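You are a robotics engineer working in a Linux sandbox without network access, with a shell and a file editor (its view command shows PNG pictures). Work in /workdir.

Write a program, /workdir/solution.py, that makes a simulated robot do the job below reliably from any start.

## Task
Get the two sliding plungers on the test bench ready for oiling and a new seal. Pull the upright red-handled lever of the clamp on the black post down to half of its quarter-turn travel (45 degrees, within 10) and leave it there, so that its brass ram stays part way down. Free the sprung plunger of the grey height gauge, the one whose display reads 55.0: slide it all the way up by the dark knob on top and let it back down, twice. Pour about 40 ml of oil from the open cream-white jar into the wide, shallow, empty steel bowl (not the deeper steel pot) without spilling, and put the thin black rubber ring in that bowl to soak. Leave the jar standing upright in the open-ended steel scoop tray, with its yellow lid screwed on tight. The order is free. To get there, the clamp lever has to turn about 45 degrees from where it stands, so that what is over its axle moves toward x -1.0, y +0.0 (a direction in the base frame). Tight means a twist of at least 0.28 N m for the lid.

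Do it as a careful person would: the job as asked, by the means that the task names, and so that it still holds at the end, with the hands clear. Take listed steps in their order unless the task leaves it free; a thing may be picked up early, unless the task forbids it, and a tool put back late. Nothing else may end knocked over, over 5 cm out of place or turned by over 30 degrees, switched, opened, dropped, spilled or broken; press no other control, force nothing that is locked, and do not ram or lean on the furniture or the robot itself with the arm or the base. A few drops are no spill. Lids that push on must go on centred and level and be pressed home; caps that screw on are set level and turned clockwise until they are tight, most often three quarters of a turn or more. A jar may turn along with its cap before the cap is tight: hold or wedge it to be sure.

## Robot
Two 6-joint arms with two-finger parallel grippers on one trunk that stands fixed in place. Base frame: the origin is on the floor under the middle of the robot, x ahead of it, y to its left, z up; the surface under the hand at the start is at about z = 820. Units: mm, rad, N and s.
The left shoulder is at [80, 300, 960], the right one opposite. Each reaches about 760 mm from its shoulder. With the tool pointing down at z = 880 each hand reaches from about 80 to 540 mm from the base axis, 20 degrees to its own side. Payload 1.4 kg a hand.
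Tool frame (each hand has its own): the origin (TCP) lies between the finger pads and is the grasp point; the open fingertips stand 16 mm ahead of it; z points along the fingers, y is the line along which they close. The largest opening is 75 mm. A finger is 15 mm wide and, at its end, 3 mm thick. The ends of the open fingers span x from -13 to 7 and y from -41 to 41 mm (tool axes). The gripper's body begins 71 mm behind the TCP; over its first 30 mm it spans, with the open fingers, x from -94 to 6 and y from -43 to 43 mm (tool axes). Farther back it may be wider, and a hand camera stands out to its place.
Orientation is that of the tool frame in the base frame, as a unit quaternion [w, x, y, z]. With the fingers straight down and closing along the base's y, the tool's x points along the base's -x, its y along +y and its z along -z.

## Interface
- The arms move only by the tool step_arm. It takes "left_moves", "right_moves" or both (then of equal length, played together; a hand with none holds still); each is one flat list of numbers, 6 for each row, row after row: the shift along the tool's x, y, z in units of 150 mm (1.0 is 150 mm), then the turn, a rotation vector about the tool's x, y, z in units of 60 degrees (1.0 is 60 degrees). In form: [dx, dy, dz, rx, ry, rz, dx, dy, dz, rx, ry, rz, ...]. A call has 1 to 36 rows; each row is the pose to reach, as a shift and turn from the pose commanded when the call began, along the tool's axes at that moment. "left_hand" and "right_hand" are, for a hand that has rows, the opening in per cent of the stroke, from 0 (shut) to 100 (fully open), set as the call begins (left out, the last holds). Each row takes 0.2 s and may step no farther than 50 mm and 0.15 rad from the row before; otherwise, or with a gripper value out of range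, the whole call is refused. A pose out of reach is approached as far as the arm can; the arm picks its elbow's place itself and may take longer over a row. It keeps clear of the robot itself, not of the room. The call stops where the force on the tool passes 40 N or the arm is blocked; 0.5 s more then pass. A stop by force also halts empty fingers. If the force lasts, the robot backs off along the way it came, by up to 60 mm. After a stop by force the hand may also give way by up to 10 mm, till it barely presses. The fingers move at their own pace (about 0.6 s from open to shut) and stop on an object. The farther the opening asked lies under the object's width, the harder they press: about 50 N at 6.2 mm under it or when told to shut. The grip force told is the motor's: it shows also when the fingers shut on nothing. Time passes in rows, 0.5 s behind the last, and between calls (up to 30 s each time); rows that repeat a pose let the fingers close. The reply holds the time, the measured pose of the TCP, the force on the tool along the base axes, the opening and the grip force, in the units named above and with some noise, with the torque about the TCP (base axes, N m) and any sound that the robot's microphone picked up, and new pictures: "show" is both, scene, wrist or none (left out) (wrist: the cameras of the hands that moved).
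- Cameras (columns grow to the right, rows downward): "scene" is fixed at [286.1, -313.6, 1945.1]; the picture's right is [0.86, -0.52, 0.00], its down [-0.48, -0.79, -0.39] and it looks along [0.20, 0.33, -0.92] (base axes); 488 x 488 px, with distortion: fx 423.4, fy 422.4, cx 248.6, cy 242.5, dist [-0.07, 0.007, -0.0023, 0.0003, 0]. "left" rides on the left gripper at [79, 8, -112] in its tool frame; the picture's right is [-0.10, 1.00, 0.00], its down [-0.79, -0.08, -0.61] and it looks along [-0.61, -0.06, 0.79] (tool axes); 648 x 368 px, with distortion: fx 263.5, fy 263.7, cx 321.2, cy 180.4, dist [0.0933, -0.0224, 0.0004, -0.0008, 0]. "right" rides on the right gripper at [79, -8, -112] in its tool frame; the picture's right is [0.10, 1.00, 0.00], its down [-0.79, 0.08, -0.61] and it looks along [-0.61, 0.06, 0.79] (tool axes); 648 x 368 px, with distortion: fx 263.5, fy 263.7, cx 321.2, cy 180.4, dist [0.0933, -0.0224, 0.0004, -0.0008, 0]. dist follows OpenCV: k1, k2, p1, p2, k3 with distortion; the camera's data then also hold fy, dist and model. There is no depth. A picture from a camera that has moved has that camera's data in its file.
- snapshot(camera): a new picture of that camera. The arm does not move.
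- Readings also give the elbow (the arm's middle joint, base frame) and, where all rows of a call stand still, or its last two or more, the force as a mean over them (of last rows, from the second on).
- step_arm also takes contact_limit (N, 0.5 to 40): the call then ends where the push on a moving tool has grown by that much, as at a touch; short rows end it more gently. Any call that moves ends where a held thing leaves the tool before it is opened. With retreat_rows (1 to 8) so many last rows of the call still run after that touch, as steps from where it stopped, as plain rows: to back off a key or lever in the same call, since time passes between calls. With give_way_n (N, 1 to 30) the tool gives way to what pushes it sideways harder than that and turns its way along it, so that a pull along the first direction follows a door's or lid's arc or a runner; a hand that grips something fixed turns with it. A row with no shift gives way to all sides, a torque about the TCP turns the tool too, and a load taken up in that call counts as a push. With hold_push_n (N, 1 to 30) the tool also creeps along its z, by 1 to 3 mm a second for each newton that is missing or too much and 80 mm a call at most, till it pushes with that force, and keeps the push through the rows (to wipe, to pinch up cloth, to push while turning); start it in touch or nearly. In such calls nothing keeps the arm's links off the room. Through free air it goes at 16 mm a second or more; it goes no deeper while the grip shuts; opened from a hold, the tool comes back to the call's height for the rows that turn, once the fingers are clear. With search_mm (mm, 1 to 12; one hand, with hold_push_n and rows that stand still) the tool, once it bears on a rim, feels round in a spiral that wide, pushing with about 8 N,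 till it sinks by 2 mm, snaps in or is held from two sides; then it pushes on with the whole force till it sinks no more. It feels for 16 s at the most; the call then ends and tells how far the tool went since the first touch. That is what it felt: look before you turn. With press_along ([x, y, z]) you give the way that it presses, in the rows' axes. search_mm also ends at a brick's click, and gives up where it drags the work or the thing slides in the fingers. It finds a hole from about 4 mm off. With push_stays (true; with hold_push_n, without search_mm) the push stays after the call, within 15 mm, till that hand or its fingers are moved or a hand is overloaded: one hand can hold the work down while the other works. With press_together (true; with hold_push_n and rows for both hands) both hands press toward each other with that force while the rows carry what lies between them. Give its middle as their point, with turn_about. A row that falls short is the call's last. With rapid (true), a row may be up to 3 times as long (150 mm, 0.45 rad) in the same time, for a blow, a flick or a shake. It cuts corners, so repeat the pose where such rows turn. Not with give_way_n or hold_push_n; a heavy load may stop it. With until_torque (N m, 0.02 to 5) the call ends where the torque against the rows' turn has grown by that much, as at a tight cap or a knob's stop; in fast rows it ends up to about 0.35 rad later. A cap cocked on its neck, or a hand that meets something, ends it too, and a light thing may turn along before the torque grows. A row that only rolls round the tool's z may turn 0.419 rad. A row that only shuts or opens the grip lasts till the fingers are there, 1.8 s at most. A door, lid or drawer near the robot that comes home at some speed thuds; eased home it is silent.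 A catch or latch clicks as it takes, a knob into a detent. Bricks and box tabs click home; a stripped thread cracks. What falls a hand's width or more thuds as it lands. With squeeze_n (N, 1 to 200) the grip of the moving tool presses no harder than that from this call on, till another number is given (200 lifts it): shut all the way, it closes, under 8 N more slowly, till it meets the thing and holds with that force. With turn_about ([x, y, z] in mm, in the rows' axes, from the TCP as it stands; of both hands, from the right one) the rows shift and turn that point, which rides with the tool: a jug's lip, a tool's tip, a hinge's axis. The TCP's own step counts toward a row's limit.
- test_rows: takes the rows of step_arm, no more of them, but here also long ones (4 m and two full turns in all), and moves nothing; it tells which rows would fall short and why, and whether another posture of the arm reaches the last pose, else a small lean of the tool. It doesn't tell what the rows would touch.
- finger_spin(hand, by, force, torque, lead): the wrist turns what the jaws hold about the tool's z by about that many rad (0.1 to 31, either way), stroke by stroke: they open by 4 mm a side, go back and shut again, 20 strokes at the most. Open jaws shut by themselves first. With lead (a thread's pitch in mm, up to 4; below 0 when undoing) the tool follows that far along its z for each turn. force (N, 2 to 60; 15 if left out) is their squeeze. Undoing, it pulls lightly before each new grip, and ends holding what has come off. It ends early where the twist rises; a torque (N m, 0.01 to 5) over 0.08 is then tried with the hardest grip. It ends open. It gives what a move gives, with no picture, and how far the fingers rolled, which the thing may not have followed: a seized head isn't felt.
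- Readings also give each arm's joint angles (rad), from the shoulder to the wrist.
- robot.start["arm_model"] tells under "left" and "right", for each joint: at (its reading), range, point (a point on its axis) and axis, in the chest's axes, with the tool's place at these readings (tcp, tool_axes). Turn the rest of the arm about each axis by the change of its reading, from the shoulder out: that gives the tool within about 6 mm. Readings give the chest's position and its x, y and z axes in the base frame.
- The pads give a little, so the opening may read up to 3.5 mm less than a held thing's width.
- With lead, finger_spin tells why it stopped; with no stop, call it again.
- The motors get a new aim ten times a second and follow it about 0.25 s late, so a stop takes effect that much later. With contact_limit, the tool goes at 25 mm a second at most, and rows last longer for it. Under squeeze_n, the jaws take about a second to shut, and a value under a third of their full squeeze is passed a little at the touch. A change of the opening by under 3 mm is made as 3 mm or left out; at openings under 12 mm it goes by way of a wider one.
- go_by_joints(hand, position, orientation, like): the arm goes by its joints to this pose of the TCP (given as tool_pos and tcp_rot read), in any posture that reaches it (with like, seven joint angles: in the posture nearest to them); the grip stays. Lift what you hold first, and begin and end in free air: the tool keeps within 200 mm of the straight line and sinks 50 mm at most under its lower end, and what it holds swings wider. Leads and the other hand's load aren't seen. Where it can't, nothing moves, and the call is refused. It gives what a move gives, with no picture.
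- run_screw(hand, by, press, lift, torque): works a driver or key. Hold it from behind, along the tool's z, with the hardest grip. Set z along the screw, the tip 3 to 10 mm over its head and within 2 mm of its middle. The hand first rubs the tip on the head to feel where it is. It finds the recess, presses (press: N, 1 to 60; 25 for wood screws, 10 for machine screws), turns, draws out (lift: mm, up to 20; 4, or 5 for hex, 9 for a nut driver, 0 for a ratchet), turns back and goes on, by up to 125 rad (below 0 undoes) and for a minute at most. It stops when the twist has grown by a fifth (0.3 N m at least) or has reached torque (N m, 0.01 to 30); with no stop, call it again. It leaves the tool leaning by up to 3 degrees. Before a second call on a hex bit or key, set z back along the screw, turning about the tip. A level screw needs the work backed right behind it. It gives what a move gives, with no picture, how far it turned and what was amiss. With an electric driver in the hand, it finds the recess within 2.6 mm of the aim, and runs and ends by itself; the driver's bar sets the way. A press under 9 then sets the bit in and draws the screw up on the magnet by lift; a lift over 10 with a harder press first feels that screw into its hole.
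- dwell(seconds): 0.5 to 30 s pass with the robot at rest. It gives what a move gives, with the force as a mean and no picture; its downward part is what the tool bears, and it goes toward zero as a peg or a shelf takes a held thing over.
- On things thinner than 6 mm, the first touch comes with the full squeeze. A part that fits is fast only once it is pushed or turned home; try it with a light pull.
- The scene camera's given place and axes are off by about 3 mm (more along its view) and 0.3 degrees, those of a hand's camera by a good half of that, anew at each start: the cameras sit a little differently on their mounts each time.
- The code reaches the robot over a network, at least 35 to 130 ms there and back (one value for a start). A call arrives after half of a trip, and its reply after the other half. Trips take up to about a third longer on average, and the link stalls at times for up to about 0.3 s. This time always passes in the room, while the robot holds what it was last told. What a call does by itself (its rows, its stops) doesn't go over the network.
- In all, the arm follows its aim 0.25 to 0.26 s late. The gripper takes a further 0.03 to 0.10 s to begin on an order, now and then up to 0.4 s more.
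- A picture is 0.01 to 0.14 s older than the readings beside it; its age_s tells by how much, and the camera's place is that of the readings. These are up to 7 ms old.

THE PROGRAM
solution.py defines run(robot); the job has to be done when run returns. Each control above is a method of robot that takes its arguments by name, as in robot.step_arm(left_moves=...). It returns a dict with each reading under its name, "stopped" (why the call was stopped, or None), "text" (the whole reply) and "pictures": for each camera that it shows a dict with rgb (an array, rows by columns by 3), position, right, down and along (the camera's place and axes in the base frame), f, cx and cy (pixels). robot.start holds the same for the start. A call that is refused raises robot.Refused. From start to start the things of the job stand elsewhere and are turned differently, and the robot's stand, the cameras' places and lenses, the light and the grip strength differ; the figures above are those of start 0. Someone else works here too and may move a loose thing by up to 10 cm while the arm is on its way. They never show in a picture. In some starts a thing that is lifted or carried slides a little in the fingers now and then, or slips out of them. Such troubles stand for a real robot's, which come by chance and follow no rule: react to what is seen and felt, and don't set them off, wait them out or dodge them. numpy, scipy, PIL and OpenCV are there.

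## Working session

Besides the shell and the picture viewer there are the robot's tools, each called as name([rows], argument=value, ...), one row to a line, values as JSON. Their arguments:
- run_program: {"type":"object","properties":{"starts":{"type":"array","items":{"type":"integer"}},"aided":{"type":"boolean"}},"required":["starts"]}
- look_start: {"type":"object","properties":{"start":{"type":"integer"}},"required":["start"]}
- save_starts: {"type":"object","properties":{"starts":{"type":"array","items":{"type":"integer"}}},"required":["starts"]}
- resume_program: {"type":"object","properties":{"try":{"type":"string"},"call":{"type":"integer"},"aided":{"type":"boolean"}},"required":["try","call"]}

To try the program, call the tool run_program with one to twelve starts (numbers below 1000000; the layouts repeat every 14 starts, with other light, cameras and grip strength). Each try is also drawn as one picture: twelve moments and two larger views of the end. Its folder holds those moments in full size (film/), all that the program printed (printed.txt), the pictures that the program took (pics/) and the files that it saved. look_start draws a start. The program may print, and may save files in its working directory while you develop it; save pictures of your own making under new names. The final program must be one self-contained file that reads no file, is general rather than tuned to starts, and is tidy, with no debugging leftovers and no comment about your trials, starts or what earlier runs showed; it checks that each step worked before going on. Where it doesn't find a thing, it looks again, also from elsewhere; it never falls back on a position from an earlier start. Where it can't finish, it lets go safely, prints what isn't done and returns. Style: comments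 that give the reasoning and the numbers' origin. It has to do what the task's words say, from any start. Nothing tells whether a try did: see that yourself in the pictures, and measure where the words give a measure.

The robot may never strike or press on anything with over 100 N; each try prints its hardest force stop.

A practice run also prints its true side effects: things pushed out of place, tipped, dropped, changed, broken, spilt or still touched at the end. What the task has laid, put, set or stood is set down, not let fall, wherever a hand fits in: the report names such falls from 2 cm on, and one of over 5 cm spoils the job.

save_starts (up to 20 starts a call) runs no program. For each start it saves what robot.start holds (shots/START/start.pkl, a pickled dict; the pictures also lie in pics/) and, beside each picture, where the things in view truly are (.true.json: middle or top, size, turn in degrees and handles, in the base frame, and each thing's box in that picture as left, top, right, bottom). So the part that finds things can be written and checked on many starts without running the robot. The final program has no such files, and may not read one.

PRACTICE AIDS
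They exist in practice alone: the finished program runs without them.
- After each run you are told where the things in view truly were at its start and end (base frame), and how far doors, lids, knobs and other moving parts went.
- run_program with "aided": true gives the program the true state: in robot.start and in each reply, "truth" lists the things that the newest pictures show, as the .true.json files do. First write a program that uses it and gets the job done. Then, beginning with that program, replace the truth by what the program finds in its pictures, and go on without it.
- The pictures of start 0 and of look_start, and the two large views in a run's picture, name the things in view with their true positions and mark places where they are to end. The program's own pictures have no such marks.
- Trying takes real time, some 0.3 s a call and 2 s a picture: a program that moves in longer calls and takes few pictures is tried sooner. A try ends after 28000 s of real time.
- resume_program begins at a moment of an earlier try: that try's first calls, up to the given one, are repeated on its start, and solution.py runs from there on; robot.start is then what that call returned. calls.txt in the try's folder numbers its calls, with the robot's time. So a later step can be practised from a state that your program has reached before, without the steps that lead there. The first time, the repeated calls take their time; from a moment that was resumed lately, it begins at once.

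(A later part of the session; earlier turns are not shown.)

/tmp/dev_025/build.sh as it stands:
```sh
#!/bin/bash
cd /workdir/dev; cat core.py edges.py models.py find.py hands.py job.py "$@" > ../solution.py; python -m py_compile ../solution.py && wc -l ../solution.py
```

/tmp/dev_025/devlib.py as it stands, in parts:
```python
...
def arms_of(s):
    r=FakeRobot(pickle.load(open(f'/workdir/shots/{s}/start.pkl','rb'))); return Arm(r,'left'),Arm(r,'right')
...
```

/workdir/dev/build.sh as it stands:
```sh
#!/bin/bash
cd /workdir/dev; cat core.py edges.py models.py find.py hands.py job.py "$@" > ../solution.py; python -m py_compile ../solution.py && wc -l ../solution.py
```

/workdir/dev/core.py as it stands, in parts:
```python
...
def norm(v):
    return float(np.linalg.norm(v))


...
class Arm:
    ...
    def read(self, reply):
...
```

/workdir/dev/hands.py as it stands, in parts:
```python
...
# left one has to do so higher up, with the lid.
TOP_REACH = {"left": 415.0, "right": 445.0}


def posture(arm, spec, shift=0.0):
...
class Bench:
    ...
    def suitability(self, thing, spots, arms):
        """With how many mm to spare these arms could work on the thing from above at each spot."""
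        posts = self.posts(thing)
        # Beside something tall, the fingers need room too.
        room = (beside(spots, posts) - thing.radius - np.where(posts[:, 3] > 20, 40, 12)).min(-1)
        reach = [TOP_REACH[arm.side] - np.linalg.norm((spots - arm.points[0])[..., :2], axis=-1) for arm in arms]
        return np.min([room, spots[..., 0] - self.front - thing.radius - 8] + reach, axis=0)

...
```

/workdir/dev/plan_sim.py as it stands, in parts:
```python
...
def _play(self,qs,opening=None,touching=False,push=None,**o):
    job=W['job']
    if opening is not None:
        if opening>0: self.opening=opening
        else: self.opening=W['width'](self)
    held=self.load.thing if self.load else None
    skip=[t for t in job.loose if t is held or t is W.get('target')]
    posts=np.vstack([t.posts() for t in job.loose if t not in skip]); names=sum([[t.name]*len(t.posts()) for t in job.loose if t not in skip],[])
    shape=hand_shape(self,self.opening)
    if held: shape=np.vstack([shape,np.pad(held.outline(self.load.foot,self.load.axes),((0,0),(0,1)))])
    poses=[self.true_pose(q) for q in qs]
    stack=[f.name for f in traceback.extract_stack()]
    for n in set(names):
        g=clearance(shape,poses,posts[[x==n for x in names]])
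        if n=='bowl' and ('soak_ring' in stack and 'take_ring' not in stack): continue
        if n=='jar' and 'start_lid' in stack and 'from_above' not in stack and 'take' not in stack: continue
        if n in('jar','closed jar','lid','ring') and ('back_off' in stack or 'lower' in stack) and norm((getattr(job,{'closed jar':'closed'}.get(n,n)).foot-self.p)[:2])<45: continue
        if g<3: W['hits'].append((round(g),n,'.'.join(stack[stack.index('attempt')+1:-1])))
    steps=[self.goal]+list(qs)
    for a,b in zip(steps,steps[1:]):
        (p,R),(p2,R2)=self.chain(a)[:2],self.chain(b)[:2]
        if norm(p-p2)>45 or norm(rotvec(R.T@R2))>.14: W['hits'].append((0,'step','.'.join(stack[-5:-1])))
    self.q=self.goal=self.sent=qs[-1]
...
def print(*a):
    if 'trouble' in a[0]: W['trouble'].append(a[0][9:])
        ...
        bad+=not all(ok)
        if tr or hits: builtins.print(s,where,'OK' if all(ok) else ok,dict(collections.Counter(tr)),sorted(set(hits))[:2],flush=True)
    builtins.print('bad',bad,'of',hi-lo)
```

```bash
cd /workdir/dev; sed -i 's/if t is held or t is W.get/if t is held or (self.other.load and t is self.other.load.thing) or t is W.get/' plan_sim.py; sed -i "s/builtins.print(s,where,/builtins.print(s,*where,/" plan_sim.py; (OMP_NUM_THREADS=1 python plan_sim.py 0 130 > /tmp/a.txt &  OMP_NUM_THREADS=1 python plan_sim.py 130 260 > /tmp/b.txt; wait); cat /tmp/a.txt /tmp/b.txt | cut -c1-260
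```

```text
9 9 tray [426. 193.] [357. 141.] OK {'the right hand cannot reach [337. 295. 964.]': 1} [(-7, 'tray', 'pour_oil.set_down.lower.grip'), (-7, 'tray', 'pour_oil.set_down.lower.line.follow')]
22 9 lid [390.  30.] [356.   3.] OK {'the right hand cannot reach [435. 350. 858.]': 1, 'no hand can take the jar where it is': 3} []
24 12 lid [390.  30.] [327.  -2.] OK {'the right hand cannot reach [442. 340. 858.]': 1, 'no hand can take the jar where it is': 2} []
31 5 tray [389. 240.] [437. 256.] OK {} [(3, 'bowl', 'pour_oil.tip_out.tip.follow')]
43 4 bowl [502. -93.] [ 503. -149.] OK {} [(2, 'bowl', 'pour_oil.tip_out.tip.follow')]
48 9 lid [390.  30.] [309.  23.] OK {'the right hand cannot reach [345. 340. 858.]': 1} []
56 4 bowl [502. -93.] [ 533. -123.] OK {} [(2, 'bowl', 'pour_oil.tip_out.tip.follow')]
60 8 lid [390.  30.] [344.  67.] OK {} [(2, 'bowl', 'pour_oil.tip_out.tip.follow')]
79 1 tray [431. 359.] [468. 339.] OK {} [(2, 'bowl', 'pour_oil.tip_out.tip.follow')]
80 2 bowl [ 425. -175.] [ 499. -158.] OK {} [(2, 'bowl', 'pour_oil.tip_out.tip.follow')]
83 5 lid [390.  30.] [350. -12.] OK {} [(2, 'bowl', 'pour_oil.tip_out.tip.follow')]
85 7 tray [395. 268.] [404. 347.] OK {} [(2, 'bowl', 'pour_oil.tip_out.tip.follow')]
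92 1 bowl [ 421. -158.] [ 510. -136.] OK {} [(3, 'bowl', 'pour_oil.tip_out.tip.follow')]
106 2 tray [454. 217.] [503. 264.] OK {} [(2, 'bowl', 'pour_oil.tip_out.tip.follow')]
120 3 tray [438. 261.] [437. 340.] OK {} [(3, 'bowl', 'pour_oil.tip_out.tip.follow')]
123 6 bowl [ 397. -239.] [ 447. -265.] OK {} [(3, 'bowl', 'pour_oil.tip_out.tip.follow')]
bad 0 of 130
136 6 ring [ 380. -113.] [ 430. -131.] OK {} [(3, 'bowl', 'pour_oil.tip_out.tip.follow')]
142 13 jar [503. -18.] [445. -96.] OK {} [(2, 'bowl', 'pour_oil.tip_out.tip.follow')]
144 1 bowl [ 421. -158.] [ 504. -190.] OK {} [(2, 'bowl', 'pour_oil.tip_out.tip.follow')]
150 7 jar [519.  50.] [532.  -9.] OK {} [(2, 'bowl', 'pour_oil.tip_out.tip.follow')]
156 0 ring [ 303. -173.] [300. -88.] OK {} [(2, 'bowl', 'pour_oil.tip_out.tip.follow')]
178 9 bowl [ 419. -183.] [ 505. -181.] OK {} [(3, 'bowl', 'pour_oil.tip_out.tip.follow')]
235 1 jar [431. -16.] [473.   3.] OK {} [(2, 'bowl', 'pour_oil.tip_out.tip.follow')]
240 6 bowl [ 397. -247.] [ 353. -253.] OK {} [(2, 'bowl', 'pour_oil.tip_out.tip.follow')]
258 12 lid [390.  30.] [302.   0.] OK {'the right hand cannot reach [453. 335. 858.]': 1, 'no hand can take the jar where it is': 4} []
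bad 0 of 130
```

```bash
cd /workdir/dev; python - <<'E'
def sub(f,a,b):
    t=open(f).read(); assert t.count(a)==1,(f,a,t.count(a)); open(f,'w').write(t.replace(a,b))
sub('hands.py','''        reach = [TOP_REACH[arm.side] - np.linalg.norm((spots - arm.points[0])[..., :2], axis=-1) for arm in arms]
''','''        reach = [(TOP_REACH[arm.side] if arm in arms else SLANT_REACH)
                 - np.linalg.norm((spots - arm.points[0])[..., :2], axis=-1) for arm in self.arms]
''')
sub('hands.py','''TOP_REACH = {"left": 415.0, "right": 445.0}
''','''TOP_REACH = {"left": 415.0, "right": 445.0}
SLANT_REACH = 540.0     # and how far it can bring the jar, with the fingers at a slant
''')
E
(OMP_NUM_THREADS=1 python plan_sim.py 0 80 lid > /tmp/a.txt &  OMP_NUM_THREADS=1 python plan_sim.py 80 160 tray > /tmp/b.txt; wait); cat /tmp/a.txt /tmp/b.txt | grep -v "OK {} \[([23], 'bowl'" | cut -c1-260; python - <<'E'
from devlib import *
l,r=arms_of(0); print(l.points[0],r.points[0])
E
```

```text
11 12 lid [390.  30.] [356.   5.] OK {'there is no free spot for the jar': 3} []
22 9 lid [390.  30.] [356.   3.] OK {'there is no free spot for the jar': 4} []
24 12 lid [390.  30.] [327.  -2.] OK {'there is no free spot for the jar': 3} []
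48 9 lid [390.  30.] [309.  23.] OK {'there is no free spot for the jar': 7} [(1, 'jar', 'stow_jar.start_lid.from_above.move.set_down.carry.follow')]
bad 0 of 80
102 12 tray [353. 206.] [410. 159.] OK {'there is no free spot for the lid': 5} []
bad 0 of 80
[ 60.1 300.  919.1] [  60.1 -300.   919.1]
```

```bash
cd /workdir/dev; sed -i 's/np.where(posts\[:, 3\] > 20, 40, 12)/np.where(posts[:, 3] > 20, 30, 10)/' hands.py; (OMP_NUM_THREADS=1 python plan_sim.py 0 80 lid > /tmp/a.txt &  OMP_NUM_THREADS=1 python plan_sim.py 80 160 tray > /tmp/b.txt; wait); cat /tmp/a.txt /tmp/b.txt | grep -v "OK {} \[([23], 'bowl'" | cut -c1-260;  (OMP_NUM_THREADS=1 python plan_sim.py 300 390 ring > /tmp/a.txt &  OMP_NUM_THREADS=1 python plan_sim.py 400 490 jar > /tmp/b.txt; wait); cat /tmp/a.txt /tmp/b.txt | grep -v "OK {} \[([23], 'bowl'" | cut -c1-260
```

```text
22 9 lid [390.  30.] [356.   3.] OK {'there is no free spot for the jar': 3} []
48 9 lid [390.  30.] [309.  23.] OK {'there is no free spot for the jar': 4} []
bad 0 of 80
bad 0 of 80
bad 0 of 90
bad 0 of 90
```

```bash
cd /workdir/dev; ./build.sh; cd ..; awk 'length>115{print FILENAME":"FNR": "length}' solution.py | wc -l; awk 'length>120{print FNR": "length}' solution.py; python - <<'E'
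import ast,re,collections
src=open('/workdir/solution.py').read(); t=ast.parse(src)
defs=[]
for n in ast.walk(t):
    if isinstance(n,(ast.FunctionDef,ast.ClassDef)): defs.append(n.name)
    if isinstance(n,ast.Name) and isinstance(n.ctx,ast.Store) and n.id.isupper(): defs.append(n.id)
    if isinstance(n,ast.Attribute) and isinstance(n.ctx,ast.Store): defs.append(n.attr)
for d in sorted(set(defs)):
    if len(re.findall(r'\b'+d+r'\b',src))<2: print('unused',d)
for f in ast.walk(t):
    if isinstance(f,ast.FunctionDef):
        st={n.id for n in ast.walk(f) if isinstance(n,ast.Name) and isinstance(n.ctx,ast.Store)}|{a.arg for a in f.args.args}
        ld={n.id for n in ast.walk(f) if isinstance(n,ast.Name) and isinstance(n.ctx,ast.Load)}
        if st-ld-{'_','self'}: print(f.name,st-ld)
E
python -m pyflakes solution.py 2>&1 | head -3; cd dev; ./build.sh spy.py
```

```text
1702 ../solution.py
7
unused on_plane
outline {'margin', 'self'}
python3.13: No module named pyflakes
1790 ../solution.py
```

run_program(starts=[69,70,71,72,73,74,75,76,77,78,79,80], aided=true)

```text
start 69: the program ran to its end; ended at 492 s after 315 calls; force stops 0; side effects: none; picture: runs/028_start69/film.png
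truly, at the start (base frame, mm): clamp lever middle [688.0, -258.0, 1068.0], turned to 0.0 degrees (shut 0.0, open 90.0); gauge lifting knob middle [670.0, 60.0, 1030.0], slid to -0.0 (shut 0.0, open 40.0); rubber o-ring middle [487.0, -155.0, 822.0], turned -163.0 degrees; weigh bowl top [365.0, -199.0, 824.0], turned 49.0 degrees; assembly oil jar middle [503.0, -18.0, 864.0], turned 69.0 degrees; weighing bowl middle [365.0, -199.0, 848.0], turned 49.0 degrees; steel scoop tray top [484.0, 190.0, 822.0], turned 12.0 degrees; steel scoop tray middle [459.0, 190.0, 855.0], turned 12.0 degrees; dust cap middle [628.0, 336.0, 889.0], turned -180.0 degrees; capped sample valve middle [628.0, 336.0, 862.0], turned -180.0 degrees; dust cap middle [628.0, 384.0, 889.0], turned -180.0 degrees; water pot middle [650.0, -380.0, 865.0], turned 180.0 degrees; dust cap middle [628.0, 432.0, 889.0], turned -180.0 degrees; capped sample valve middle [628.0, 432.0, 862.0], turned -180.0 degrees; tally button middle [650.0, 192.0, 880.0], slid to -0.0 (shut 0.0, open 4.0); lid middle [390.0, 30.0, 827.0], turned -180.0 degrees
truly, at the end (base frame, mm): clamp lever middle [641.0, -258.0, 1048.0], turned to 46.5 degrees (shut 0.0, open 90.0); gauge lifting knob middle [670.0, 60.0, 1030.0], slid to -0.0 (shut 0.0, open 40.0); weigh bowl top [365.0, -199.0, 824.0], turned 49.0 degrees; assembly oil jar middle [488.0, 194.0, 866.0], turned -57.0 degrees; weighing bowl middle [365.0, -199.0, 848.0], turned 49.0 degrees; lid middle [488.0, 194.0, 906.0], turned 176.0 degrees; steel scoop tray middle [459.0, 190.0, 855.0], turned 12.0 degrees; dust cap middle [628.0, 432.0, 889.0], turned -180.0 degrees; dust cap middle [628.0, 384.0, 889.0], turned -180.0 degrees; dust cap middle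 [628.0, 336.0, 889.0], turned -180.0 degrees; capped sample valve middle [628.0, 432.0, 862.0], turned -180.0 degrees; capped sample valve middle [628.0, 384.0, 862.0], turned -180.0 degrees; capped sample valve middle [628.0, 336.0, 862.0], turned -180.0 degrees; sponge middle [630.0, -495.0, 836.0]; water pot middle [650.0, -380.0, 865.0], turned 180.0 degrees; pass tray middle [625.0, 550.0, 840.0], turned -180.0 degrees
truly, parts that move: clamp lever turns from 0 (shut) to 90 (open) degrees: 0 at the start, 0 to 46.5 on the way, 46.5 at the end; gauge lifting knob slides from 0 (shut) to 40 (open) mm: -0 at the start, -0 to 40 on the way, -0 at the end; tally button slides from 0 (shut) to 4 (open) mm: -0 at the start, -0 to -0 on the way, -0 at the end; clamp ram slides from 0 (shut) to 33 (open) mm: 0 at the start, 0 to 17 on the way, 17 at the end; tally zero button slides from 0 (shut) to 4 (open) mm: -0 at the start, -0 to -0 on the way, -0 at the end; sprung seal head slides from 0 (shut) to 5 (open) mm: -0 at the start, -0 to -0 on the way, -0 at the end; test button slides from 0 (shut) to 4 (open) mm: -0 at the start, -0 to -0 on the way, -0 at the end; tester power switch turns from 0 (shut) to 60 (open) degrees: 0 at the start, 0 to 0 on the way, 0 at the end
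poured 43 ml of 122
trouble: the plunger did not come up to its stop
trouble: the plunger did not come up to its stop
the lever stands at 48 degrees
all done

start 70: the program ran to its end; ended at 423 s after 273 calls; force stops 0; side effects: none; picture: runs/028_start70/film.png
truly, at the start (base frame, mm): clamp lever middle [638.0, -258.0, 1068.0], turned to 0.0 degrees (shut 0.0, open 90.0); gauge lifting knob middle [620.0, 60.0, 1030.0], slid to -0.0 (shut 0.0, open 40.0); rubber o-ring middle [303.0, -173.0, 822.0], turned -88.0 degrees; weigh bowl top [396.0, -167.0, 824.0], turned -7.0 degrees; assembly oil jar middle [459.0, 8.0, 864.0], turned -26.0 degrees; weighing bowl middle [396.0, -167.0, 848.0], turned -7.0 degrees; steel scoop tray top [399.0, 233.0, 822.0], turned 70.0 degrees; steel scoop tray middle [386.0, 212.0, 855.0], turned 70.0 degrees; dust cap middle [578.0, 384.0, 889.0], turned -180.0 degrees; water pot middle [600.0, -380.0, 865.0], turned 180.0 degrees; dust cap middle [578.0, 432.0, 889.0], turned -180.0 degrees; capped sample valve middle [578.0, 432.0, 862.0], turned -180.0 degrees; sample valve middle [622.0, 288.0, 862.0], turned -180.0 degrees; sample valve middle [622.0, 336.0, 862.0], turned -180.0 degrees; tally button middle [600.0, 192.0, 880.0], slid to -0.0 (shut 0.0, open 4.0); sample valve middle [622.0, 384.0, 862.0], turned -180.0 degrees
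truly, at the end (base frame, mm): clamp lever middle [592.0, -258.0, 1048.0], turned to 45.7 degrees (shut 0.0, open 90.0); gauge lifting knob middle [620.0, 60.0, 1030.0], slid to -0.0 (shut 0.0, open 40.0); weigh bowl top [396.0, -167.0, 824.0], turned -7.0 degrees; assembly oil jar middle [393.0, 234.0, 866.0], turned 169.0 degrees; weighing bowl middle [396.0, -167.0, 848.0], turned -7.0 degrees; lid middle [393.0, 234.0, 906.0], turned 168.0 degrees; steel scoop tray middle [386.0, 212.0, 855.0], turned 70.0 degrees; dust cap middle [578.0, 432.0, 889.0], turned -180.0 degrees; dust cap middle [578.0, 384.0, 889.0], turned -180.0 degrees; capped sample valve middle [578.0, 432.0, 862.0], turned -180.0 degrees; capped sample valve middle [578.0, 384.0, 862.0], turned -180.0 degrees; capped sample valve middle [578.0, 336.0, 862.0], turned -180.0 degrees; sponge middle [580.0, -495.0, 836.0]; water pot middle [600.0, -380.0, 865.0], turned 180.0 degrees; pass tray middle [575.0, 550.0, 840.0], turned -180.0 degrees; passed valve middle [582.0, 529.0, 831.0], turned -91.0 degrees
truly, parts that move: clamp lever turns from 0 (shut) to 90 (open) degrees: 0 at the start, 0 to 45.7 on the way, 45.7 at the end; gauge lifting knob slides from 0 (shut) to 40 (open) mm: -0 at the start, -0 to 40 on the way, -0 at the end; tally button slides from 0 (shut) to 4 (open) mm: -0 at the start, -0 to -0 on the way, -0 at the end; clamp ram slides from 0 (shut) to 33 (open) mm: 0 at the start, 0 to 16.7 on the way, 16.7 at the end; tally zero button slides from 0 (shut) to 4 (open) mm: -0 at the start, -0 to -0 on the way, -0 at the end; sprung seal head slides from 0 (shut) to 5 (open) mm: -0 at the start, -0 to -0 on the way, -0 at the end; tester power switch turns from 0 (shut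) to 60 (open) degrees: 0 at the start, 0 to 0 on the way, 0 at the end; test button slides from 0 (shut) to 4 (open) mm: -0 at the start, -0 to -0 on the way, -0 at the end
poured 37 ml of 118
the lever stands at 46 degrees
all done

start 71: the program ran to its end; ended at 530 s after 322 calls; force stops 0; side effects: none; picture: runs/028_start71/film.png
truly, at the start (base frame, mm): clamp lever middle [688.0, -208.0, 1068.0], turned to 0.0 degrees (shut 0.0, open 90.0); gauge lifting knob middle [670.0, 110.0, 1030.0], slid to -0.0 (shut 0.0, open 40.0); rubber o-ring middle [321.0, -14.0, 822.0], turned -121.0 degrees; weigh bowl top [421.0, -158.0, 824.0], turned -96.0 degrees; assembly oil jar middle [431.0, -16.0, 864.0], turned -23.0 degrees; weighing bowl middle [421.0, -158.0, 848.0], turned -96.0 degrees; steel scoop tray top [431.0, 359.0, 822.0], turned 106.0 degrees; steel scoop tray middle [433.0, 334.0, 855.0], turned 106.0 degrees; lid middle [390.0, 80.0, 827.0], turned -180.0 degrees; dust cap middle [628.0, 386.0, 889.0], turned -180.0 degrees; capped sample valve middle [628.0, 386.0, 862.0], turned -180.0 degrees; water pot middle [650.0, -330.0, 865.0], turned 180.0 degrees; tally button middle [650.0, 242.0, 880.0], slid to -0.0 (shut 0.0, open 4.0); dust cap middle [628.0, 434.0, 889.0], turned -180.0 degrees; capped sample valve middle [628.0, 434.0, 862.0], turned -180.0 degrees; tally zero button middle [650.0, 215.0, 880.0], slid to -0.0 (shut 0.0, open 4.0)
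truly, at the end (base frame, mm): clamp lever middle [645.0, -208.0, 1052.0], turned to 41.7 degrees (shut 0.0, open 90.0); gauge lifting knob middle [670.0, 110.0, 1030.0], slid to -0.0 (shut 0.0, open 40.0); weigh bowl top [421.0, -158.0, 824.0], turned -96.0 degrees; assembly oil jar middle [429.0, 358.0, 866.0], turned -152.0 degrees; weighing bowl middle [421.0, -158.0, 848.0], turned -96.0 degrees; lid middle [429.0, 358.0, 906.0], turned 178.0 degrees; steel scoop tray middle [433.0, 334.0, 855.0], turned 106.0 degrees; dust cap middle [628.0, 434.0, 889.0], turned -180.0 degrees; dust cap middle [628.0, 386.0, 889.0], turned -180.0 degrees; dust cap middle [628.0, 482.0, 889.0], turned -180.0 degrees; capped sample valve middle [628.0, 434.0, 862.0], turned -180.0 degrees; capped sample valve middle [628.0, 386.0, 862.0], turned -180.0 degrees; capped sample valve middle [628.0, 482.0, 862.0], turned -180.0 degrees; sponge middle [630.0, -445.0, 836.0]; water pot middle [650.0, -330.0, 865.0], turned 180.0 degrees
truly, parts that move: clamp lever turns from 0 (shut) to 90 (open) degrees: 0 at the start, 0 to 41.7 on the way, 41.7 at the end; gauge lifting knob slides from 0 (shut) to 40 (open) mm: -0 at the start, -0 to 40 on the way, -0 at the end; tally button slides from 0 (shut) to 4 (open) mm: -0 at the start, -0 to -0 on the way, -0 at the end; tally zero button slides from 0 (shut) to 4 (open) mm: -0 at the start, -0 to -0 on the way, -0 at the end; clamp ram slides from 0 (shut) to 33 (open) mm: 0 at the start, 0 to 15.3 on the way, 15.3 at the end; sprung seal head slides from 0 (shut) to 5 (open) mm: -0 at the start, -0 to -0 on the way, -0 at the end; tester power switch turns from 0 (shut) to 60 (open) degrees: 0 at the start, 0 to 0 on the way,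 0 at the end; test button slides from 0 (shut) to 4 (open) mm: -0 at the start, -0 to -0 on the way, -0 at the end
poured 37 ml of 106
trouble: the plunger did not come up to its stop
trouble: the plunger did not come up to its stop
the lever stands at 43 degrees
all done

start 72: the program ran to its end; ended at 756 s after 464 calls; force stops 0; side effects: none; picture: runs/028_start72/film.png
truly, at the start (base frame, mm): clamp lever middle [688.0, -258.0, 1068.0], turned to 0.0 degrees (shut 0.0, open 90.0); gauge lifting knob middle [670.0, 60.0, 1030.0], slid to -0.0 (shut 0.0, open 40.0); rubber o-ring middle [288.0, -158.0, 822.0], turned 100.0 degrees; weigh bowl top [425.0, -175.0, 824.0], turned 166.0 degrees; assembly oil jar middle [503.0, -40.0, 864.0], turned 101.0 degrees; weighing bowl middle [425.0, -175.0, 848.0], turned 166.0 degrees; steel scoop tray top [454.0, 217.0, 822.0], turned 73.0 degrees; steel scoop tray middle [442.0, 195.0, 855.0], turned 73.0 degrees; water pot middle [650.0, -380.0, 865.0], turned 180.0 degrees; lid middle [390.0, 30.0, 827.0], turned -180.0 degrees; clamp ram middle [660.0, -230.0, 982.0], slid to 0.0 (shut 0.0, open 33.0); marker cap middle [623.0, -110.0, 830.0], turned -10.0 degrees; sponge middle [630.0, -495.0, 836.0]; dust cap middle [628.0, 336.0, 889.0], turned -180.0 degrees; capped sample valve middle [628.0, 336.0, 862.0], turned -180.0 degrees; dust cap middle [628.0, 384.0, 889.0], turned -180.0 degrees
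truly, at the end (base frame, mm): clamp lever middle [641.0, -258.0, 1048.0], turned to 45.9 degrees (shut 0.0, open 90.0); gauge lifting knob middle [670.0, 60.0, 1030.0], slid to -0.0 (shut 0.0, open 40.0); rubber o-ring middle [424.0, -177.0, 826.0], turned 50.0 degrees; weigh bowl top [425.0, -175.0, 824.0], turned 166.0 degrees; assembly oil jar middle [458.0, 214.0, 866.0], turned -32.0 degrees; weighing bowl middle [425.0, -175.0, 848.0], turned 166.0 degrees; lid middle [458.0, 214.0, 906.0], turned 177.0 degrees; steel scoop tray middle [442.0, 195.0, 855.0], turned 73.0 degrees; dust cap middle [628.0, 384.0, 889.0], turned -180.0 degrees; dust cap middle [628.0, 432.0, 889.0], turned -180.0 degrees; dust cap middle [628.0, 336.0, 889.0], turned -180.0 degrees; capped sample valve middle [628.0, 384.0, 862.0], turned -180.0 degrees; capped sample valve middle [628.0, 432.0, 862.0], turned -180.0 degrees; capped sample valve middle [628.0, 336.0, 862.0], turned -180.0 degrees; sponge middle [630.0, -495.0, 836.0]; water pot middle [650.0, -380.0, 865.0], turned 180.0 degrees
truly, parts that move: clamp lever turns from 0 (shut) to 90 (open) degrees: 0 at the start, 0 to 45.9 on the way, 45.9 at the end; gauge lifting knob slides from 0 (shut) to 40 (open) mm: -0 at the start, -0 to 40 on the way, -0 at the end; clamp ram slides from 0 (shut) to 33 (open) mm: 0 at the start, 0 to 16.8 on the way, 16.8 at the end; tally button slides from 0 (shut) to 4 (open) mm: -0 at the start, -0 to -0 on the way, -0 at the end; tally zero button slides from 0 (shut) to 4 (open) mm: -0 at the start, -0 to -0 on the way, -0 at the end; sprung seal head slides from 0 (shut) to 5 (open) mm: -0 at the start, -0 to -0 on the way, -0 at the end; tester power switch turns from 0 (shut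) to 60 (open) degrees: 0 at the start, 0 to 0 on the way, 0 at the end; test button slides from 0 (shut) to 4 (open) mm: -0 at the start, -0 to -0 on the way, -0 at the end
trouble: the fingers shut to 0.0 mm, not on the ring
poured 39 ml of 93
trouble: the plunger did not come up to its stop
trouble: the plunger did not come up to its stop
trouble: stopped in row 11 (left hand): the arm was blocked (hand on something outside)
trouble: the plunger did not come up to its stop
trouble: the plunger did not come up to its stop
the lever stands at 47 degrees
all done

start 73: the program ran to its end; ended at 467 s after 305 calls; force stops 0; side effects: none; picture: runs/028_start73/film.png
truly, at the start (base frame, mm): clamp lever middle [688.0, -208.0, 1068.0], turned to 0.0 degrees (shut 0.0, open 90.0); gauge lifting knob middle [670.0, 110.0, 1030.0], slid to -0.0 (shut 0.0, open 40.0); rubber o-ring middle [436.0, -69.0, 822.0], turned -89.0 degrees; weigh bowl top [493.0, -239.0, 824.0], turned -8.0 degrees; assembly oil jar middle [513.0, 56.0, 864.0], turned 69.0 degrees; weighing bowl middle [493.0, -239.0, 848.0], turned -8.0 degrees; steel scoop tray top [438.0, 261.0, 822.0], turned 26.0 degrees; steel scoop tray middle [414.0, 255.0, 855.0], turned 26.0 degrees; lid middle [390.0, 80.0, 827.0], turned -180.0 degrees; dust cap middle [628.0, 386.0, 889.0], turned -180.0 degrees; capped sample valve middle [628.0, 386.0, 862.0], turned -180.0 degrees; water pot middle [650.0, -330.0, 865.0], turned 180.0 degrees; tally button middle [650.0, 242.0, 880.0], slid to -0.0 (shut 0.0, open 4.0); tally zero button middle [650.0, 215.0, 880.0], slid to -0.0 (shut 0.0, open 4.0); dust cap middle [628.0, 434.0, 889.0], turned -180.0 degrees; capped sample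 valve middle [628.0, 434.0, 862.0], turned -180.0 degrees
truly, at the end (base frame, mm): clamp lever middle [640.0, -208.0, 1047.0], turned to 47.1 degrees (shut 0.0, open 90.0); gauge lifting knob middle [670.0, 110.0, 1030.0], slid to -0.0 (shut 0.0, open 40.0); weigh bowl top [493.0, -239.0, 824.0], turned -8.0 degrees; assembly oil jar middle [438.0, 264.0, 866.0], turned -98.0 degrees; weighing bowl middle [493.0, -239.0, 848.0], turned -8.0 degrees; lid middle [438.0, 264.0, 906.0], turned 164.0 degrees; steel scoop tray middle [414.0, 255.0, 855.0], turned 26.0 degrees; dust cap middle [628.0, 434.0, 889.0], turned -180.0 degrees; dust cap middle [628.0, 386.0, 889.0], turned -180.0 degrees; dust cap middle [628.0, 482.0, 889.0], turned -180.0 degrees; capped sample valve middle [628.0, 434.0, 862.0], turned -180.0 degrees; capped sample valve middle [628.0, 386.0, 862.0], turned -180.0 degrees; capped sample valve middle [628.0, 482.0, 862.0], turned -180.0 degrees; sponge middle [630.0, -445.0, 836.0]; water pot middle [650.0, -330.0, 865.0], turned 180.0 degrees
truly, parts that move: clamp lever turns from 0 (shut) to 90 (open) degrees: 0 at the start, 0 to 47.1 on the way, 47.1 at the end; gauge lifting knob slides from 0 (shut) to 40 (open) mm: -0 at the start, -0 to 40 on the way, -0 at the end; tally button slides from 0 (shut) to 4 (open) mm: -0 at the start, -0 to -0 on the way, -0 at the end; tally zero button slides from 0 (shut) to 4 (open) mm: -0 at the start, -0 to -0 on the way, -0 at the end; clamp ram slides from 0 (shut) to 33 (open) mm: 0 at the start, 0 to 17.3 on the way, 17.3 at the end; sprung seal head slides from 0 (shut) to 5 (open) mm: -0 at the start, -0 to -0 on the way, -0 at the end; test button slides from 0 (shut) to 4 (open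) mm: -0 at the start, -0 to -0 on the way, -0 at the end; tester power switch turns from 0 (shut) to 60 (open) degrees: 0 at the start, 0 to 0 on the way, 0 at the end
poured 38 ml of 112
trouble: the plunger did not come up to its stop
the lever stands at 48 degrees
all done

start 74: the program ran to its end; ended at 448 s after 278 calls; force stops 0; side effects: none; picture: runs/028_start74/film.png
truly, at the start (base frame, mm): clamp lever middle [688.0, -208.0, 1068.0], turned to 0.0 degrees (shut 0.0, open 90.0); gauge lifting knob middle [670.0, 110.0, 1030.0], slid to -0.0 (shut 0.0, open 40.0); rubber o-ring middle [381.0, -86.0, 822.0], turned -162.0 degrees; weigh bowl top [502.0, -93.0, 824.0], turned 143.0 degrees; assembly oil jar middle [502.0, 113.0, 864.0], turned 91.0 degrees; weighing bowl middle [502.0, -93.0, 848.0], turned 143.0 degrees; steel scoop tray top [381.0, 271.0, 822.0], turned -90.0 degrees; steel scoop tray middle [386.0, 295.0, 855.0], turned -90.0 degrees; lid middle [390.0, 80.0, 827.0], turned -180.0 degrees; capped sample valve middle [628.0, 386.0, 862.0], turned -180.0 degrees; water pot middle [650.0, -330.0, 865.0], turned 180.0 degrees; tally button middle [650.0, 242.0, 880.0], slid to -0.0 (shut 0.0, open 4.0); capped sample valve middle [628.0, 434.0, 862.0], turned -180.0 degrees; sponge middle [630.0, -445.0, 836.0]; sample valve middle [672.0, 338.0, 862.0], turned -180.0 degrees; sample valve middle [672.0, 386.0, 862.0], turned -180.0 degrees
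truly, at the end (base frame, mm): clamp lever middle [642.0, -208.0, 1049.0], turned to 44.6 degrees (shut 0.0, open 90.0); gauge lifting knob middle [670.0, 110.0, 1030.0], slid to -0.0 (shut 0.0, open 40.0); weigh bowl top [502.0, -93.0, 824.0], turned 143.0 degrees; assembly oil jar middle [386.0, 276.0, 866.0], turned -80.0 degrees; weighing bowl middle [502.0, -93.0, 848.0], turned 143.0 degrees; lid middle [386.0, 276.0, 906.0], turned 164.0 degrees; steel scoop tray middle [386.0, 295.0, 855.0], turned -90.0 degrees; capped sample valve middle [628.0, 434.0, 862.0], turned -180.0 degrees; capped sample valve middle [628.0, 386.0, 862.0], turned -180.0 degrees; sponge middle [630.0, -445.0, 836.0]; capped sample valve middle [628.0, 482.0, 862.0], turned -180.0 degrees; water pot middle [650.0, -330.0, 865.0], turned 180.0 degrees
truly, parts that move: clamp lever turns from 0 (shut) to 90 (open) degrees: 0 at the start, 0 to 44.6 on the way, 44.6 at the end; gauge lifting knob slides from 0 (shut) to 40 (open) mm: -0 at the start, -0 to 40 on the way, -0 at the end; tally button slides from 0 (shut) to 4 (open) mm: -0 at the start, -0 to -0 on the way, -0 at the end; clamp ram slides from 0 (shut) to 33 (open) mm: 0 at the start, 0 to 16.4 on the way, 16.4 at the end; tally zero button slides from 0 (shut) to 4 (open) mm: -0 at the start, -0 to -0 on the way, -0 at the end; sprung seal head slides from 0 (shut) to 5 (open) mm: -0 at the start, -0 to -0 on the way, -0 at the end; test button slides from 0 (shut) to 4 (open) mm: -0 at the start, -0 to -0 on the way, -0 at the end; tester power switch turns from 0 (shut) to 60 (open) degrees: 0 at the start, 0 to 0 on the way, 0 at the end
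poured 38 ml of 95
the lever stands at 44 degrees
all done

start 75: the program ran to its end; ended at 563 s after 366 calls; force stops 0; side effects: none; picture: runs/028_start75/film.png
truly, at the start (base frame, mm): clamp lever middle [688.0, -258.0, 1068.0], turned to 0.0 degrees (shut 0.0, open 90.0); gauge lifting knob middle [670.0, 60.0, 1030.0], slid to -0.0 (shut 0.0, open 40.0); rubber o-ring middle [331.0, -148.0, 822.0], turned -34.0 degrees; weigh bowl top [512.0, -209.0, 824.0], turned 14.0 degrees; assembly oil jar middle [485.0, -18.0, 864.0], turned -29.0 degrees; weighing bowl middle [512.0, -209.0, 848.0], turned 14.0 degrees; steel scoop tray top [389.0, 240.0, 822.0], turned -64.0 degrees; steel scoop tray middle [383.0, 264.0, 855.0], turned -64.0 degrees; capped sample valve middle [628.0, 384.0, 862.0], turned -180.0 degrees; dust cap middle [628.0, 432.0, 889.0], turned -180.0 degrees; capped sample valve middle [628.0, 432.0, 862.0], turned -180.0 degrees; water pot middle [650.0, -380.0, 865.0], turned 180.0 degrees; tally button middle [650.0, 192.0, 880.0], slid to -0.0 (shut 0.0, open 4.0); lid middle [390.0, 30.0, 827.0], turned -180.0 degrees; sample valve middle [672.0, 288.0, 862.0], turned -180.0 degrees; sample valve middle [672.0, 336.0, 862.0], turned -180.0 degrees
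truly, at the end (base frame, mm): clamp lever middle [643.0, -258.0, 1050.0], turned to 44.2 degrees (shut 0.0, open 90.0); gauge lifting knob middle [670.0, 60.0, 1030.0], slid to -0.0 (shut 0.0, open 40.0); weigh bowl top [512.0, -209.0, 824.0], turned 14.0 degrees; assembly oil jar middle [388.0, 244.0, 866.0], turned -172.0 degrees; weighing bowl middle [512.0, -209.0, 848.0], turned 14.0 degrees; lid middle [388.0, 244.0, 906.0], turned 164.0 degrees; steel scoop tray middle [383.0, 264.0, 855.0], turned -64.0 degrees; dust cap middle [628.0, 432.0, 889.0], turned -180.0 degrees; capped sample valve middle [628.0, 432.0, 862.0], turned -180.0 degrees; capped sample valve middle [628.0, 384.0, 862.0], turned -180.0 degrees; capped sample valve middle [628.0, 336.0, 862.0], turned -180.0 degrees; sponge middle [630.0, -495.0, 836.0]; water pot middle [650.0, -380.0, 865.0], turned 180.0 degrees; pass tray middle [625.0, 550.0, 840.0], turned -180.0 degrees; passed valve middle [632.0, 529.0, 831.0], turned -91.0 degrees; clamp ram middle [660.0, -230.0, 965.0], slid to 16.2 (shut 0.0, open 33.0)
truly, parts that move: clamp lever turns from 0 (shut) to 90 (open) degrees: 0 at the start, 0 to 44.2 on the way, 44.2 at the end; gauge lifting knob slides from 0 (shut) to 40 (open) mm: -0 at the start, -0 to 40 on the way, -0 at the end; tally button slides from 0 (shut) to 4 (open) mm: -0 at the start, -0 to -0 on the way, -0 at the end; clamp ram slides from 0 (shut) to 33 (open) mm: 0 at the start, 0 to 16.2 on the way, 16.2 at the end; tally zero button slides from 0 (shut) to 4 (open) mm: -0 at the start, -0 to -0 on the way, -0 at the end; sprung seal head slides from 0 (shut) to 5 (open) mm: -0 at the start, -0 to -0 on the way, -0 at the end; test button slides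 from 0 (shut) to 4 (open) mm: -0 at the start, -0 to -0 on the way, -0 at the end; tester power switch turns from 0 (shut) to 60 (open) degrees: 0 at the start, 0 to 0 on the way, 0 at the end
poured 40 ml of 111
trouble: the plunger did not come up to its stop
trouble: the plunger did not come up to its stop
the lever stands at 45 degrees
all done

start 76: the program ran to its end; ended at 556 s after 375 calls; force stops 0; side effects: none; picture: runs/028_start76/film.png
truly, at the start (base frame, mm): clamp lever middle [688.0, -258.0, 1068.0], turned to 0.0 degrees (shut 0.0, open 90.0); gauge lifting knob middle [670.0, 60.0, 1030.0], slid to -0.0 (shut 0.0, open 40.0); rubber o-ring middle [380.0, -113.0, 822.0], turned -170.0 degrees; weigh bowl top [397.0, -243.0, 824.0], turned -153.0 degrees; assembly oil jar middle [463.0, -60.0, 864.0], turned 4.0 degrees; weighing bowl middle [397.0, -243.0, 848.0], turned -153.0 degrees; steel scoop tray top [436.0, 248.0, 822.0], turned 53.0 degrees; steel scoop tray middle [417.0, 232.0, 855.0], turned 53.0 degrees; dust cap middle [628.0, 336.0, 889.0], turned -180.0 degrees; capped sample valve middle [628.0, 336.0, 862.0], turned -180.0 degrees; dust cap middle [628.0, 384.0, 889.0], turned -180.0 degrees; capped sample valve middle [628.0, 384.0, 862.0], turned -180.0 degrees; dust cap middle [628.0, 432.0, 889.0], turned -180.0 degrees; water pot middle [650.0, -380.0, 865.0], turned 180.0 degrees; capped sample valve middle [628.0, 432.0, 862.0], turned -180.0 degrees; tally button middle [650.0, 192.0, 880.0], slid to -0.0 (shut 0.0, open 4.0)
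truly, at the end (base frame, mm): clamp lever middle [641.0, -258.0, 1048.0], turned to 45.7 degrees (shut 0.0, open 90.0); gauge lifting knob middle [670.0, 60.0, 1030.0], slid to -0.0 (shut 0.0, open 40.0); rubber o-ring middle [390.0, -243.0, 826.0], turned 130.0 degrees; weigh bowl top [397.0, -243.0, 824.0], turned -153.0 degrees; assembly oil jar middle [434.0, 249.0, 866.0], turned -145.0 degrees; weighing bowl middle [397.0, -243.0, 848.0], turned -153.0 degrees; lid middle [434.0, 249.0, 906.0], turned -179.0 degrees; steel scoop tray middle [417.0, 232.0, 855.0], turned 53.0 degrees; dust cap middle [628.0, 432.0, 889.0], turned -180.0 degrees; dust cap middle [628.0, 384.0, 889.0], turned -180.0 degrees; dust cap middle [628.0, 336.0, 889.0], turned -180.0 degrees; capped sample valve middle [628.0, 432.0, 862.0], turned -180.0 degrees; capped sample valve middle [628.0, 384.0, 862.0], turned -180.0 degrees; capped sample valve middle [628.0, 336.0, 862.0], turned -180.0 degrees; sponge middle [630.0, -495.0, 836.0]; water pot middle [650.0, -380.0, 865.0], turned 180.0 degrees
truly, parts that move: clamp lever turns from 0 (shut) to 90 (open) degrees: 0 at the start, 0 to 45.7 on the way, 45.7 at the end; gauge lifting knob slides from 0 (shut) to 40 (open) mm: -0 at the start, -0 to 40 on the way, -0 at the end; tally button slides from 0 (shut) to 4 (open) mm: -0 at the start, -0 to -0 on the way, -0 at the end; tally zero button slides from 0 (shut) to 4 (open) mm: -0 at the start, -0 to -0 on the way, -0 at the end; clamp ram slides from 0 (shut) to 33 (open) mm: 0 at the start, 0 to 16.8 on the way, 16.8 at the end; sprung seal head slides from 0 (shut) to 5 (open) mm: -0 at the start, -0 to -0 on the way, -0 at the end; tester power switch turns from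 0 (shut) to 60 (open) degrees: 0 at the start, 0 to 0 on the way, 0 at the end; test button slides from 0 (shut) to 4 (open) mm: -0 at the start, -0 to -0 on the way, -0 at the end
trouble: the fingers shut to 0.0 mm, not on the ring
trouble: the jar has slid in the fingers
poured 40 ml of 98
trouble: the plunger did not come up to its stop
the lever stands at 48 degrees
all done

start 77: the program ran to its end; ended at 581 s after 361 calls; force stops 0; side effects: none; picture: runs/028_start77/film.png
truly, at the start (base frame, mm): clamp lever middle [688.0, -208.0, 1068.0], turned to 0.0 degrees (shut 0.0, open 90.0); gauge lifting knob middle [670.0, 110.0, 1030.0], slid to -0.0 (shut 0.0, open 40.0); rubber o-ring middle [304.0, -89.0, 822.0], turned 153.0 degrees; weigh bowl top [462.0, -121.0, 824.0], turned -54.0 degrees; assembly oil jar middle [519.0, 50.0, 864.0], turned -132.0 degrees; weighing bowl middle [462.0, -121.0, 848.0], turned -54.0 degrees; steel scoop tray top [395.0, 268.0, 822.0], turned 76.0 degrees; steel scoop tray middle [384.0, 246.0, 855.0], turned 76.0 degrees; lid middle [390.0, 80.0, 827.0], turned -180.0 degrees; dust cap middle [628.0, 386.0, 889.0], turned -180.0 degrees; capped sample valve middle [628.0, 386.0, 862.0], turned -180.0 degrees; water pot middle [650.0, -330.0, 865.0], turned 180.0 degrees; tally button middle [650.0, 242.0, 880.0], slid to -0.0 (shut 0.0, open 4.0); dust cap middle [628.0, 434.0, 889.0], turned -180.0 degrees; tally zero button middle [650.0, 215.0, 880.0], slid to -0.0 (shut 0.0, open 4.0); capped sample valve middle [628.0, 434.0, 862.0], turned -180.0 degrees
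truly, at the end (base frame, mm): clamp lever middle [641.0, -208.0, 1048.0], turned to 46.6 degrees (shut 0.0, open 90.0); gauge lifting knob middle [670.0, 110.0, 1030.0], slid to -0.0 (shut 0.0, open 40.0); weigh bowl top [462.0, -121.0, 824.0], turned -54.0 degrees; assembly oil jar middle [390.0, 269.0, 866.0], turned 65.0 degrees; weighing bowl middle [462.0, -121.0, 848.0], turned -54.0 degrees; lid middle [390.0, 269.0, 906.0], turned 178.0 degrees; steel scoop tray middle [384.0, 246.0, 855.0], turned 76.0 degrees; dust cap middle [628.0, 434.0, 889.0], turned -180.0 degrees; dust cap middle [628.0, 386.0, 889.0], turned -180.0 degrees; dust cap middle [628.0, 482.0, 889.0], turned -180.0 degrees; capped sample valve middle [628.0, 434.0, 862.0], turned -180.0 degrees; capped sample valve middle [628.0, 386.0, 862.0], turned -180.0 degrees; capped sample valve middle [628.0, 482.0, 862.0], turned -180.0 degrees; sponge middle [630.0, -445.0, 836.0]; water pot middle [650.0, -330.0, 865.0], turned 180.0 degrees
truly, parts that move: clamp lever turns from 0 (shut) to 90 (open) degrees: 0 at the start, 0 to 46.6 on the way, 46.6 at the end; gauge lifting knob slides from 0 (shut) to 40 (open) mm: -0 at the start, -0 to 40 on the way, -0 at the end; tally button slides from 0 (shut) to 4 (open) mm: -0 at the start, -0 to -0 on the way, -0 at the end; tally zero button slides from 0 (shut) to 4 (open) mm: -0 at the start, -0 to -0 on the way, -0 at the end; clamp ram slides from 0 (shut) to 33 (open) mm: 0 at the start, 0 to 17.1 on the way, 17.1 at the end; sprung seal head slides from 0 (shut) to 5 (open) mm: -0 at the start, -0 to -0 on the way, -0 at the end; test button slides from 0 (shut) to 4 (open) mm: -0 at the start, -0 to -0 on the way, -0 at the end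; tester power switch turns from 0 (shut) to 60 (open) degrees: 0 at the start, 0 to 0 on the way, 0 at the end
poured 43 ml of 98
trouble: the plunger did not come up to its stop
trouble: the plunger did not come up to its stop
trouble: the plunger did not come up to its stop
trouble: the plunger did not come up to its stop
the lever stands at 48 degrees
all done

start 78: the program ran to its end; ended at 486 s after 335 calls; force stops 0; side effects: none; picture: runs/028_start78/film.png
truly, at the start (base frame, mm): clamp lever middle [688.0, -258.0, 1068.0], turned to 0.0 degrees (shut 0.0, open 90.0); gauge lifting knob middle [670.0, 60.0, 1030.0], slid to -0.0 (shut 0.0, open 40.0); rubber o-ring middle [399.0, -202.0, 822.0], turned -176.0 degrees; weigh bowl top [511.0, -170.0, 824.0], turned -107.0 degrees; assembly oil jar middle [482.0, -13.0, 864.0], turned 71.0 degrees; weighing bowl middle [511.0, -170.0, 848.0], turned -107.0 degrees; steel scoop tray top [495.0, 309.0, 822.0], turned 15.0 degrees; steel scoop tray middle [471.0, 308.0, 855.0], turned 15.0 degrees; dust cap middle [628.0, 336.0, 889.0], turned -180.0 degrees; capped sample valve middle [628.0, 336.0, 862.0], turned -180.0 degrees; dust cap middle [628.0, 384.0, 889.0], turned -180.0 degrees; capped sample valve middle [628.0, 384.0, 862.0], turned -180.0 degrees; dust cap middle [628.0, 432.0, 889.0], turned -180.0 degrees; water pot middle [650.0, -380.0, 865.0], turned 180.0 degrees; capped sample valve middle [628.0, 432.0, 862.0], turned -180.0 degrees; lid middle [390.0, 30.0, 827.0], turned -180.0 degrees
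truly, at the end (base frame, mm): clamp lever middle [640.0, -258.0, 1047.0], turned to 47.5 degrees (shut 0.0, open 90.0); gauge lifting knob middle [670.0, 60.0, 1030.0], slid to -0.0 (shut 0.0, open 40.0); weigh bowl top [511.0, -170.0, 824.0], turned -107.0 degrees; assembly oil jar middle [495.0, 309.0, 866.0], turned -111.0 degrees; weighing bowl middle [511.0, -170.0, 848.0], turned -107.0 degrees; lid middle [495.0, 309.0, 906.0], turned 131.0 degrees; steel scoop tray middle [471.0, 308.0, 855.0], turned 15.0 degrees; dust cap middle [628.0, 432.0, 889.0], turned -180.0 degrees; dust cap middle [628.0, 384.0, 889.0], turned -180.0 degrees; dust cap middle [628.0, 336.0, 889.0], turned -180.0 degrees; capped sample valve middle [628.0, 432.0, 862.0], turned -180.0 degrees; capped sample valve middle [628.0, 384.0, 862.0], turned -180.0 degrees; capped sample valve middle [628.0, 336.0, 862.0], turned -180.0 degrees; sponge middle [630.0, -495.0, 836.0]; water pot middle [650.0, -380.0, 865.0], turned 180.0 degrees; pass tray middle [625.0, 550.0, 840.0], turned -180.0 degrees
truly, parts that move: clamp lever turns from 0 (shut) to 90 (open) degrees: 0 at the start, 0 to 47.5 on the way, 47.5 at the end; gauge lifting knob slides from 0 (shut) to 40 (open) mm: -0 at the start, -0 to 40 on the way, -0 at the end; tally button slides from 0 (shut) to 4 (open) mm: -0 at the start, -0 to -0 on the way, -0 at the end; tally zero button slides from 0 (shut) to 4 (open) mm: -0 at the start, -0 to -0 on the way, -0 at the end; clamp ram slides from 0 (shut) to 33 (open) mm: 0 at the start, 0 to 17.4 on the way, 17.4 at the end; sprung seal head slides from 0 (shut) to 5 (open) mm: -0 at the start, -0 to -0 on the way, -0 at the end; test button slides from 0 (shut) to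 4 (open) mm: -0 at the start, -0 to -0 on the way, -0 at the end; tester power switch turns from 0 (shut) to 60 (open) degrees: 0 at the start, 0 to 0 on the way, 0 at the end
poured 41 ml of 108
the lever stands at 49 degrees
all done

start 79: the program ran to its end; ended at 458 s after 297 calls; force stops 0; side effects: none; picture: runs/028_start79/film.png
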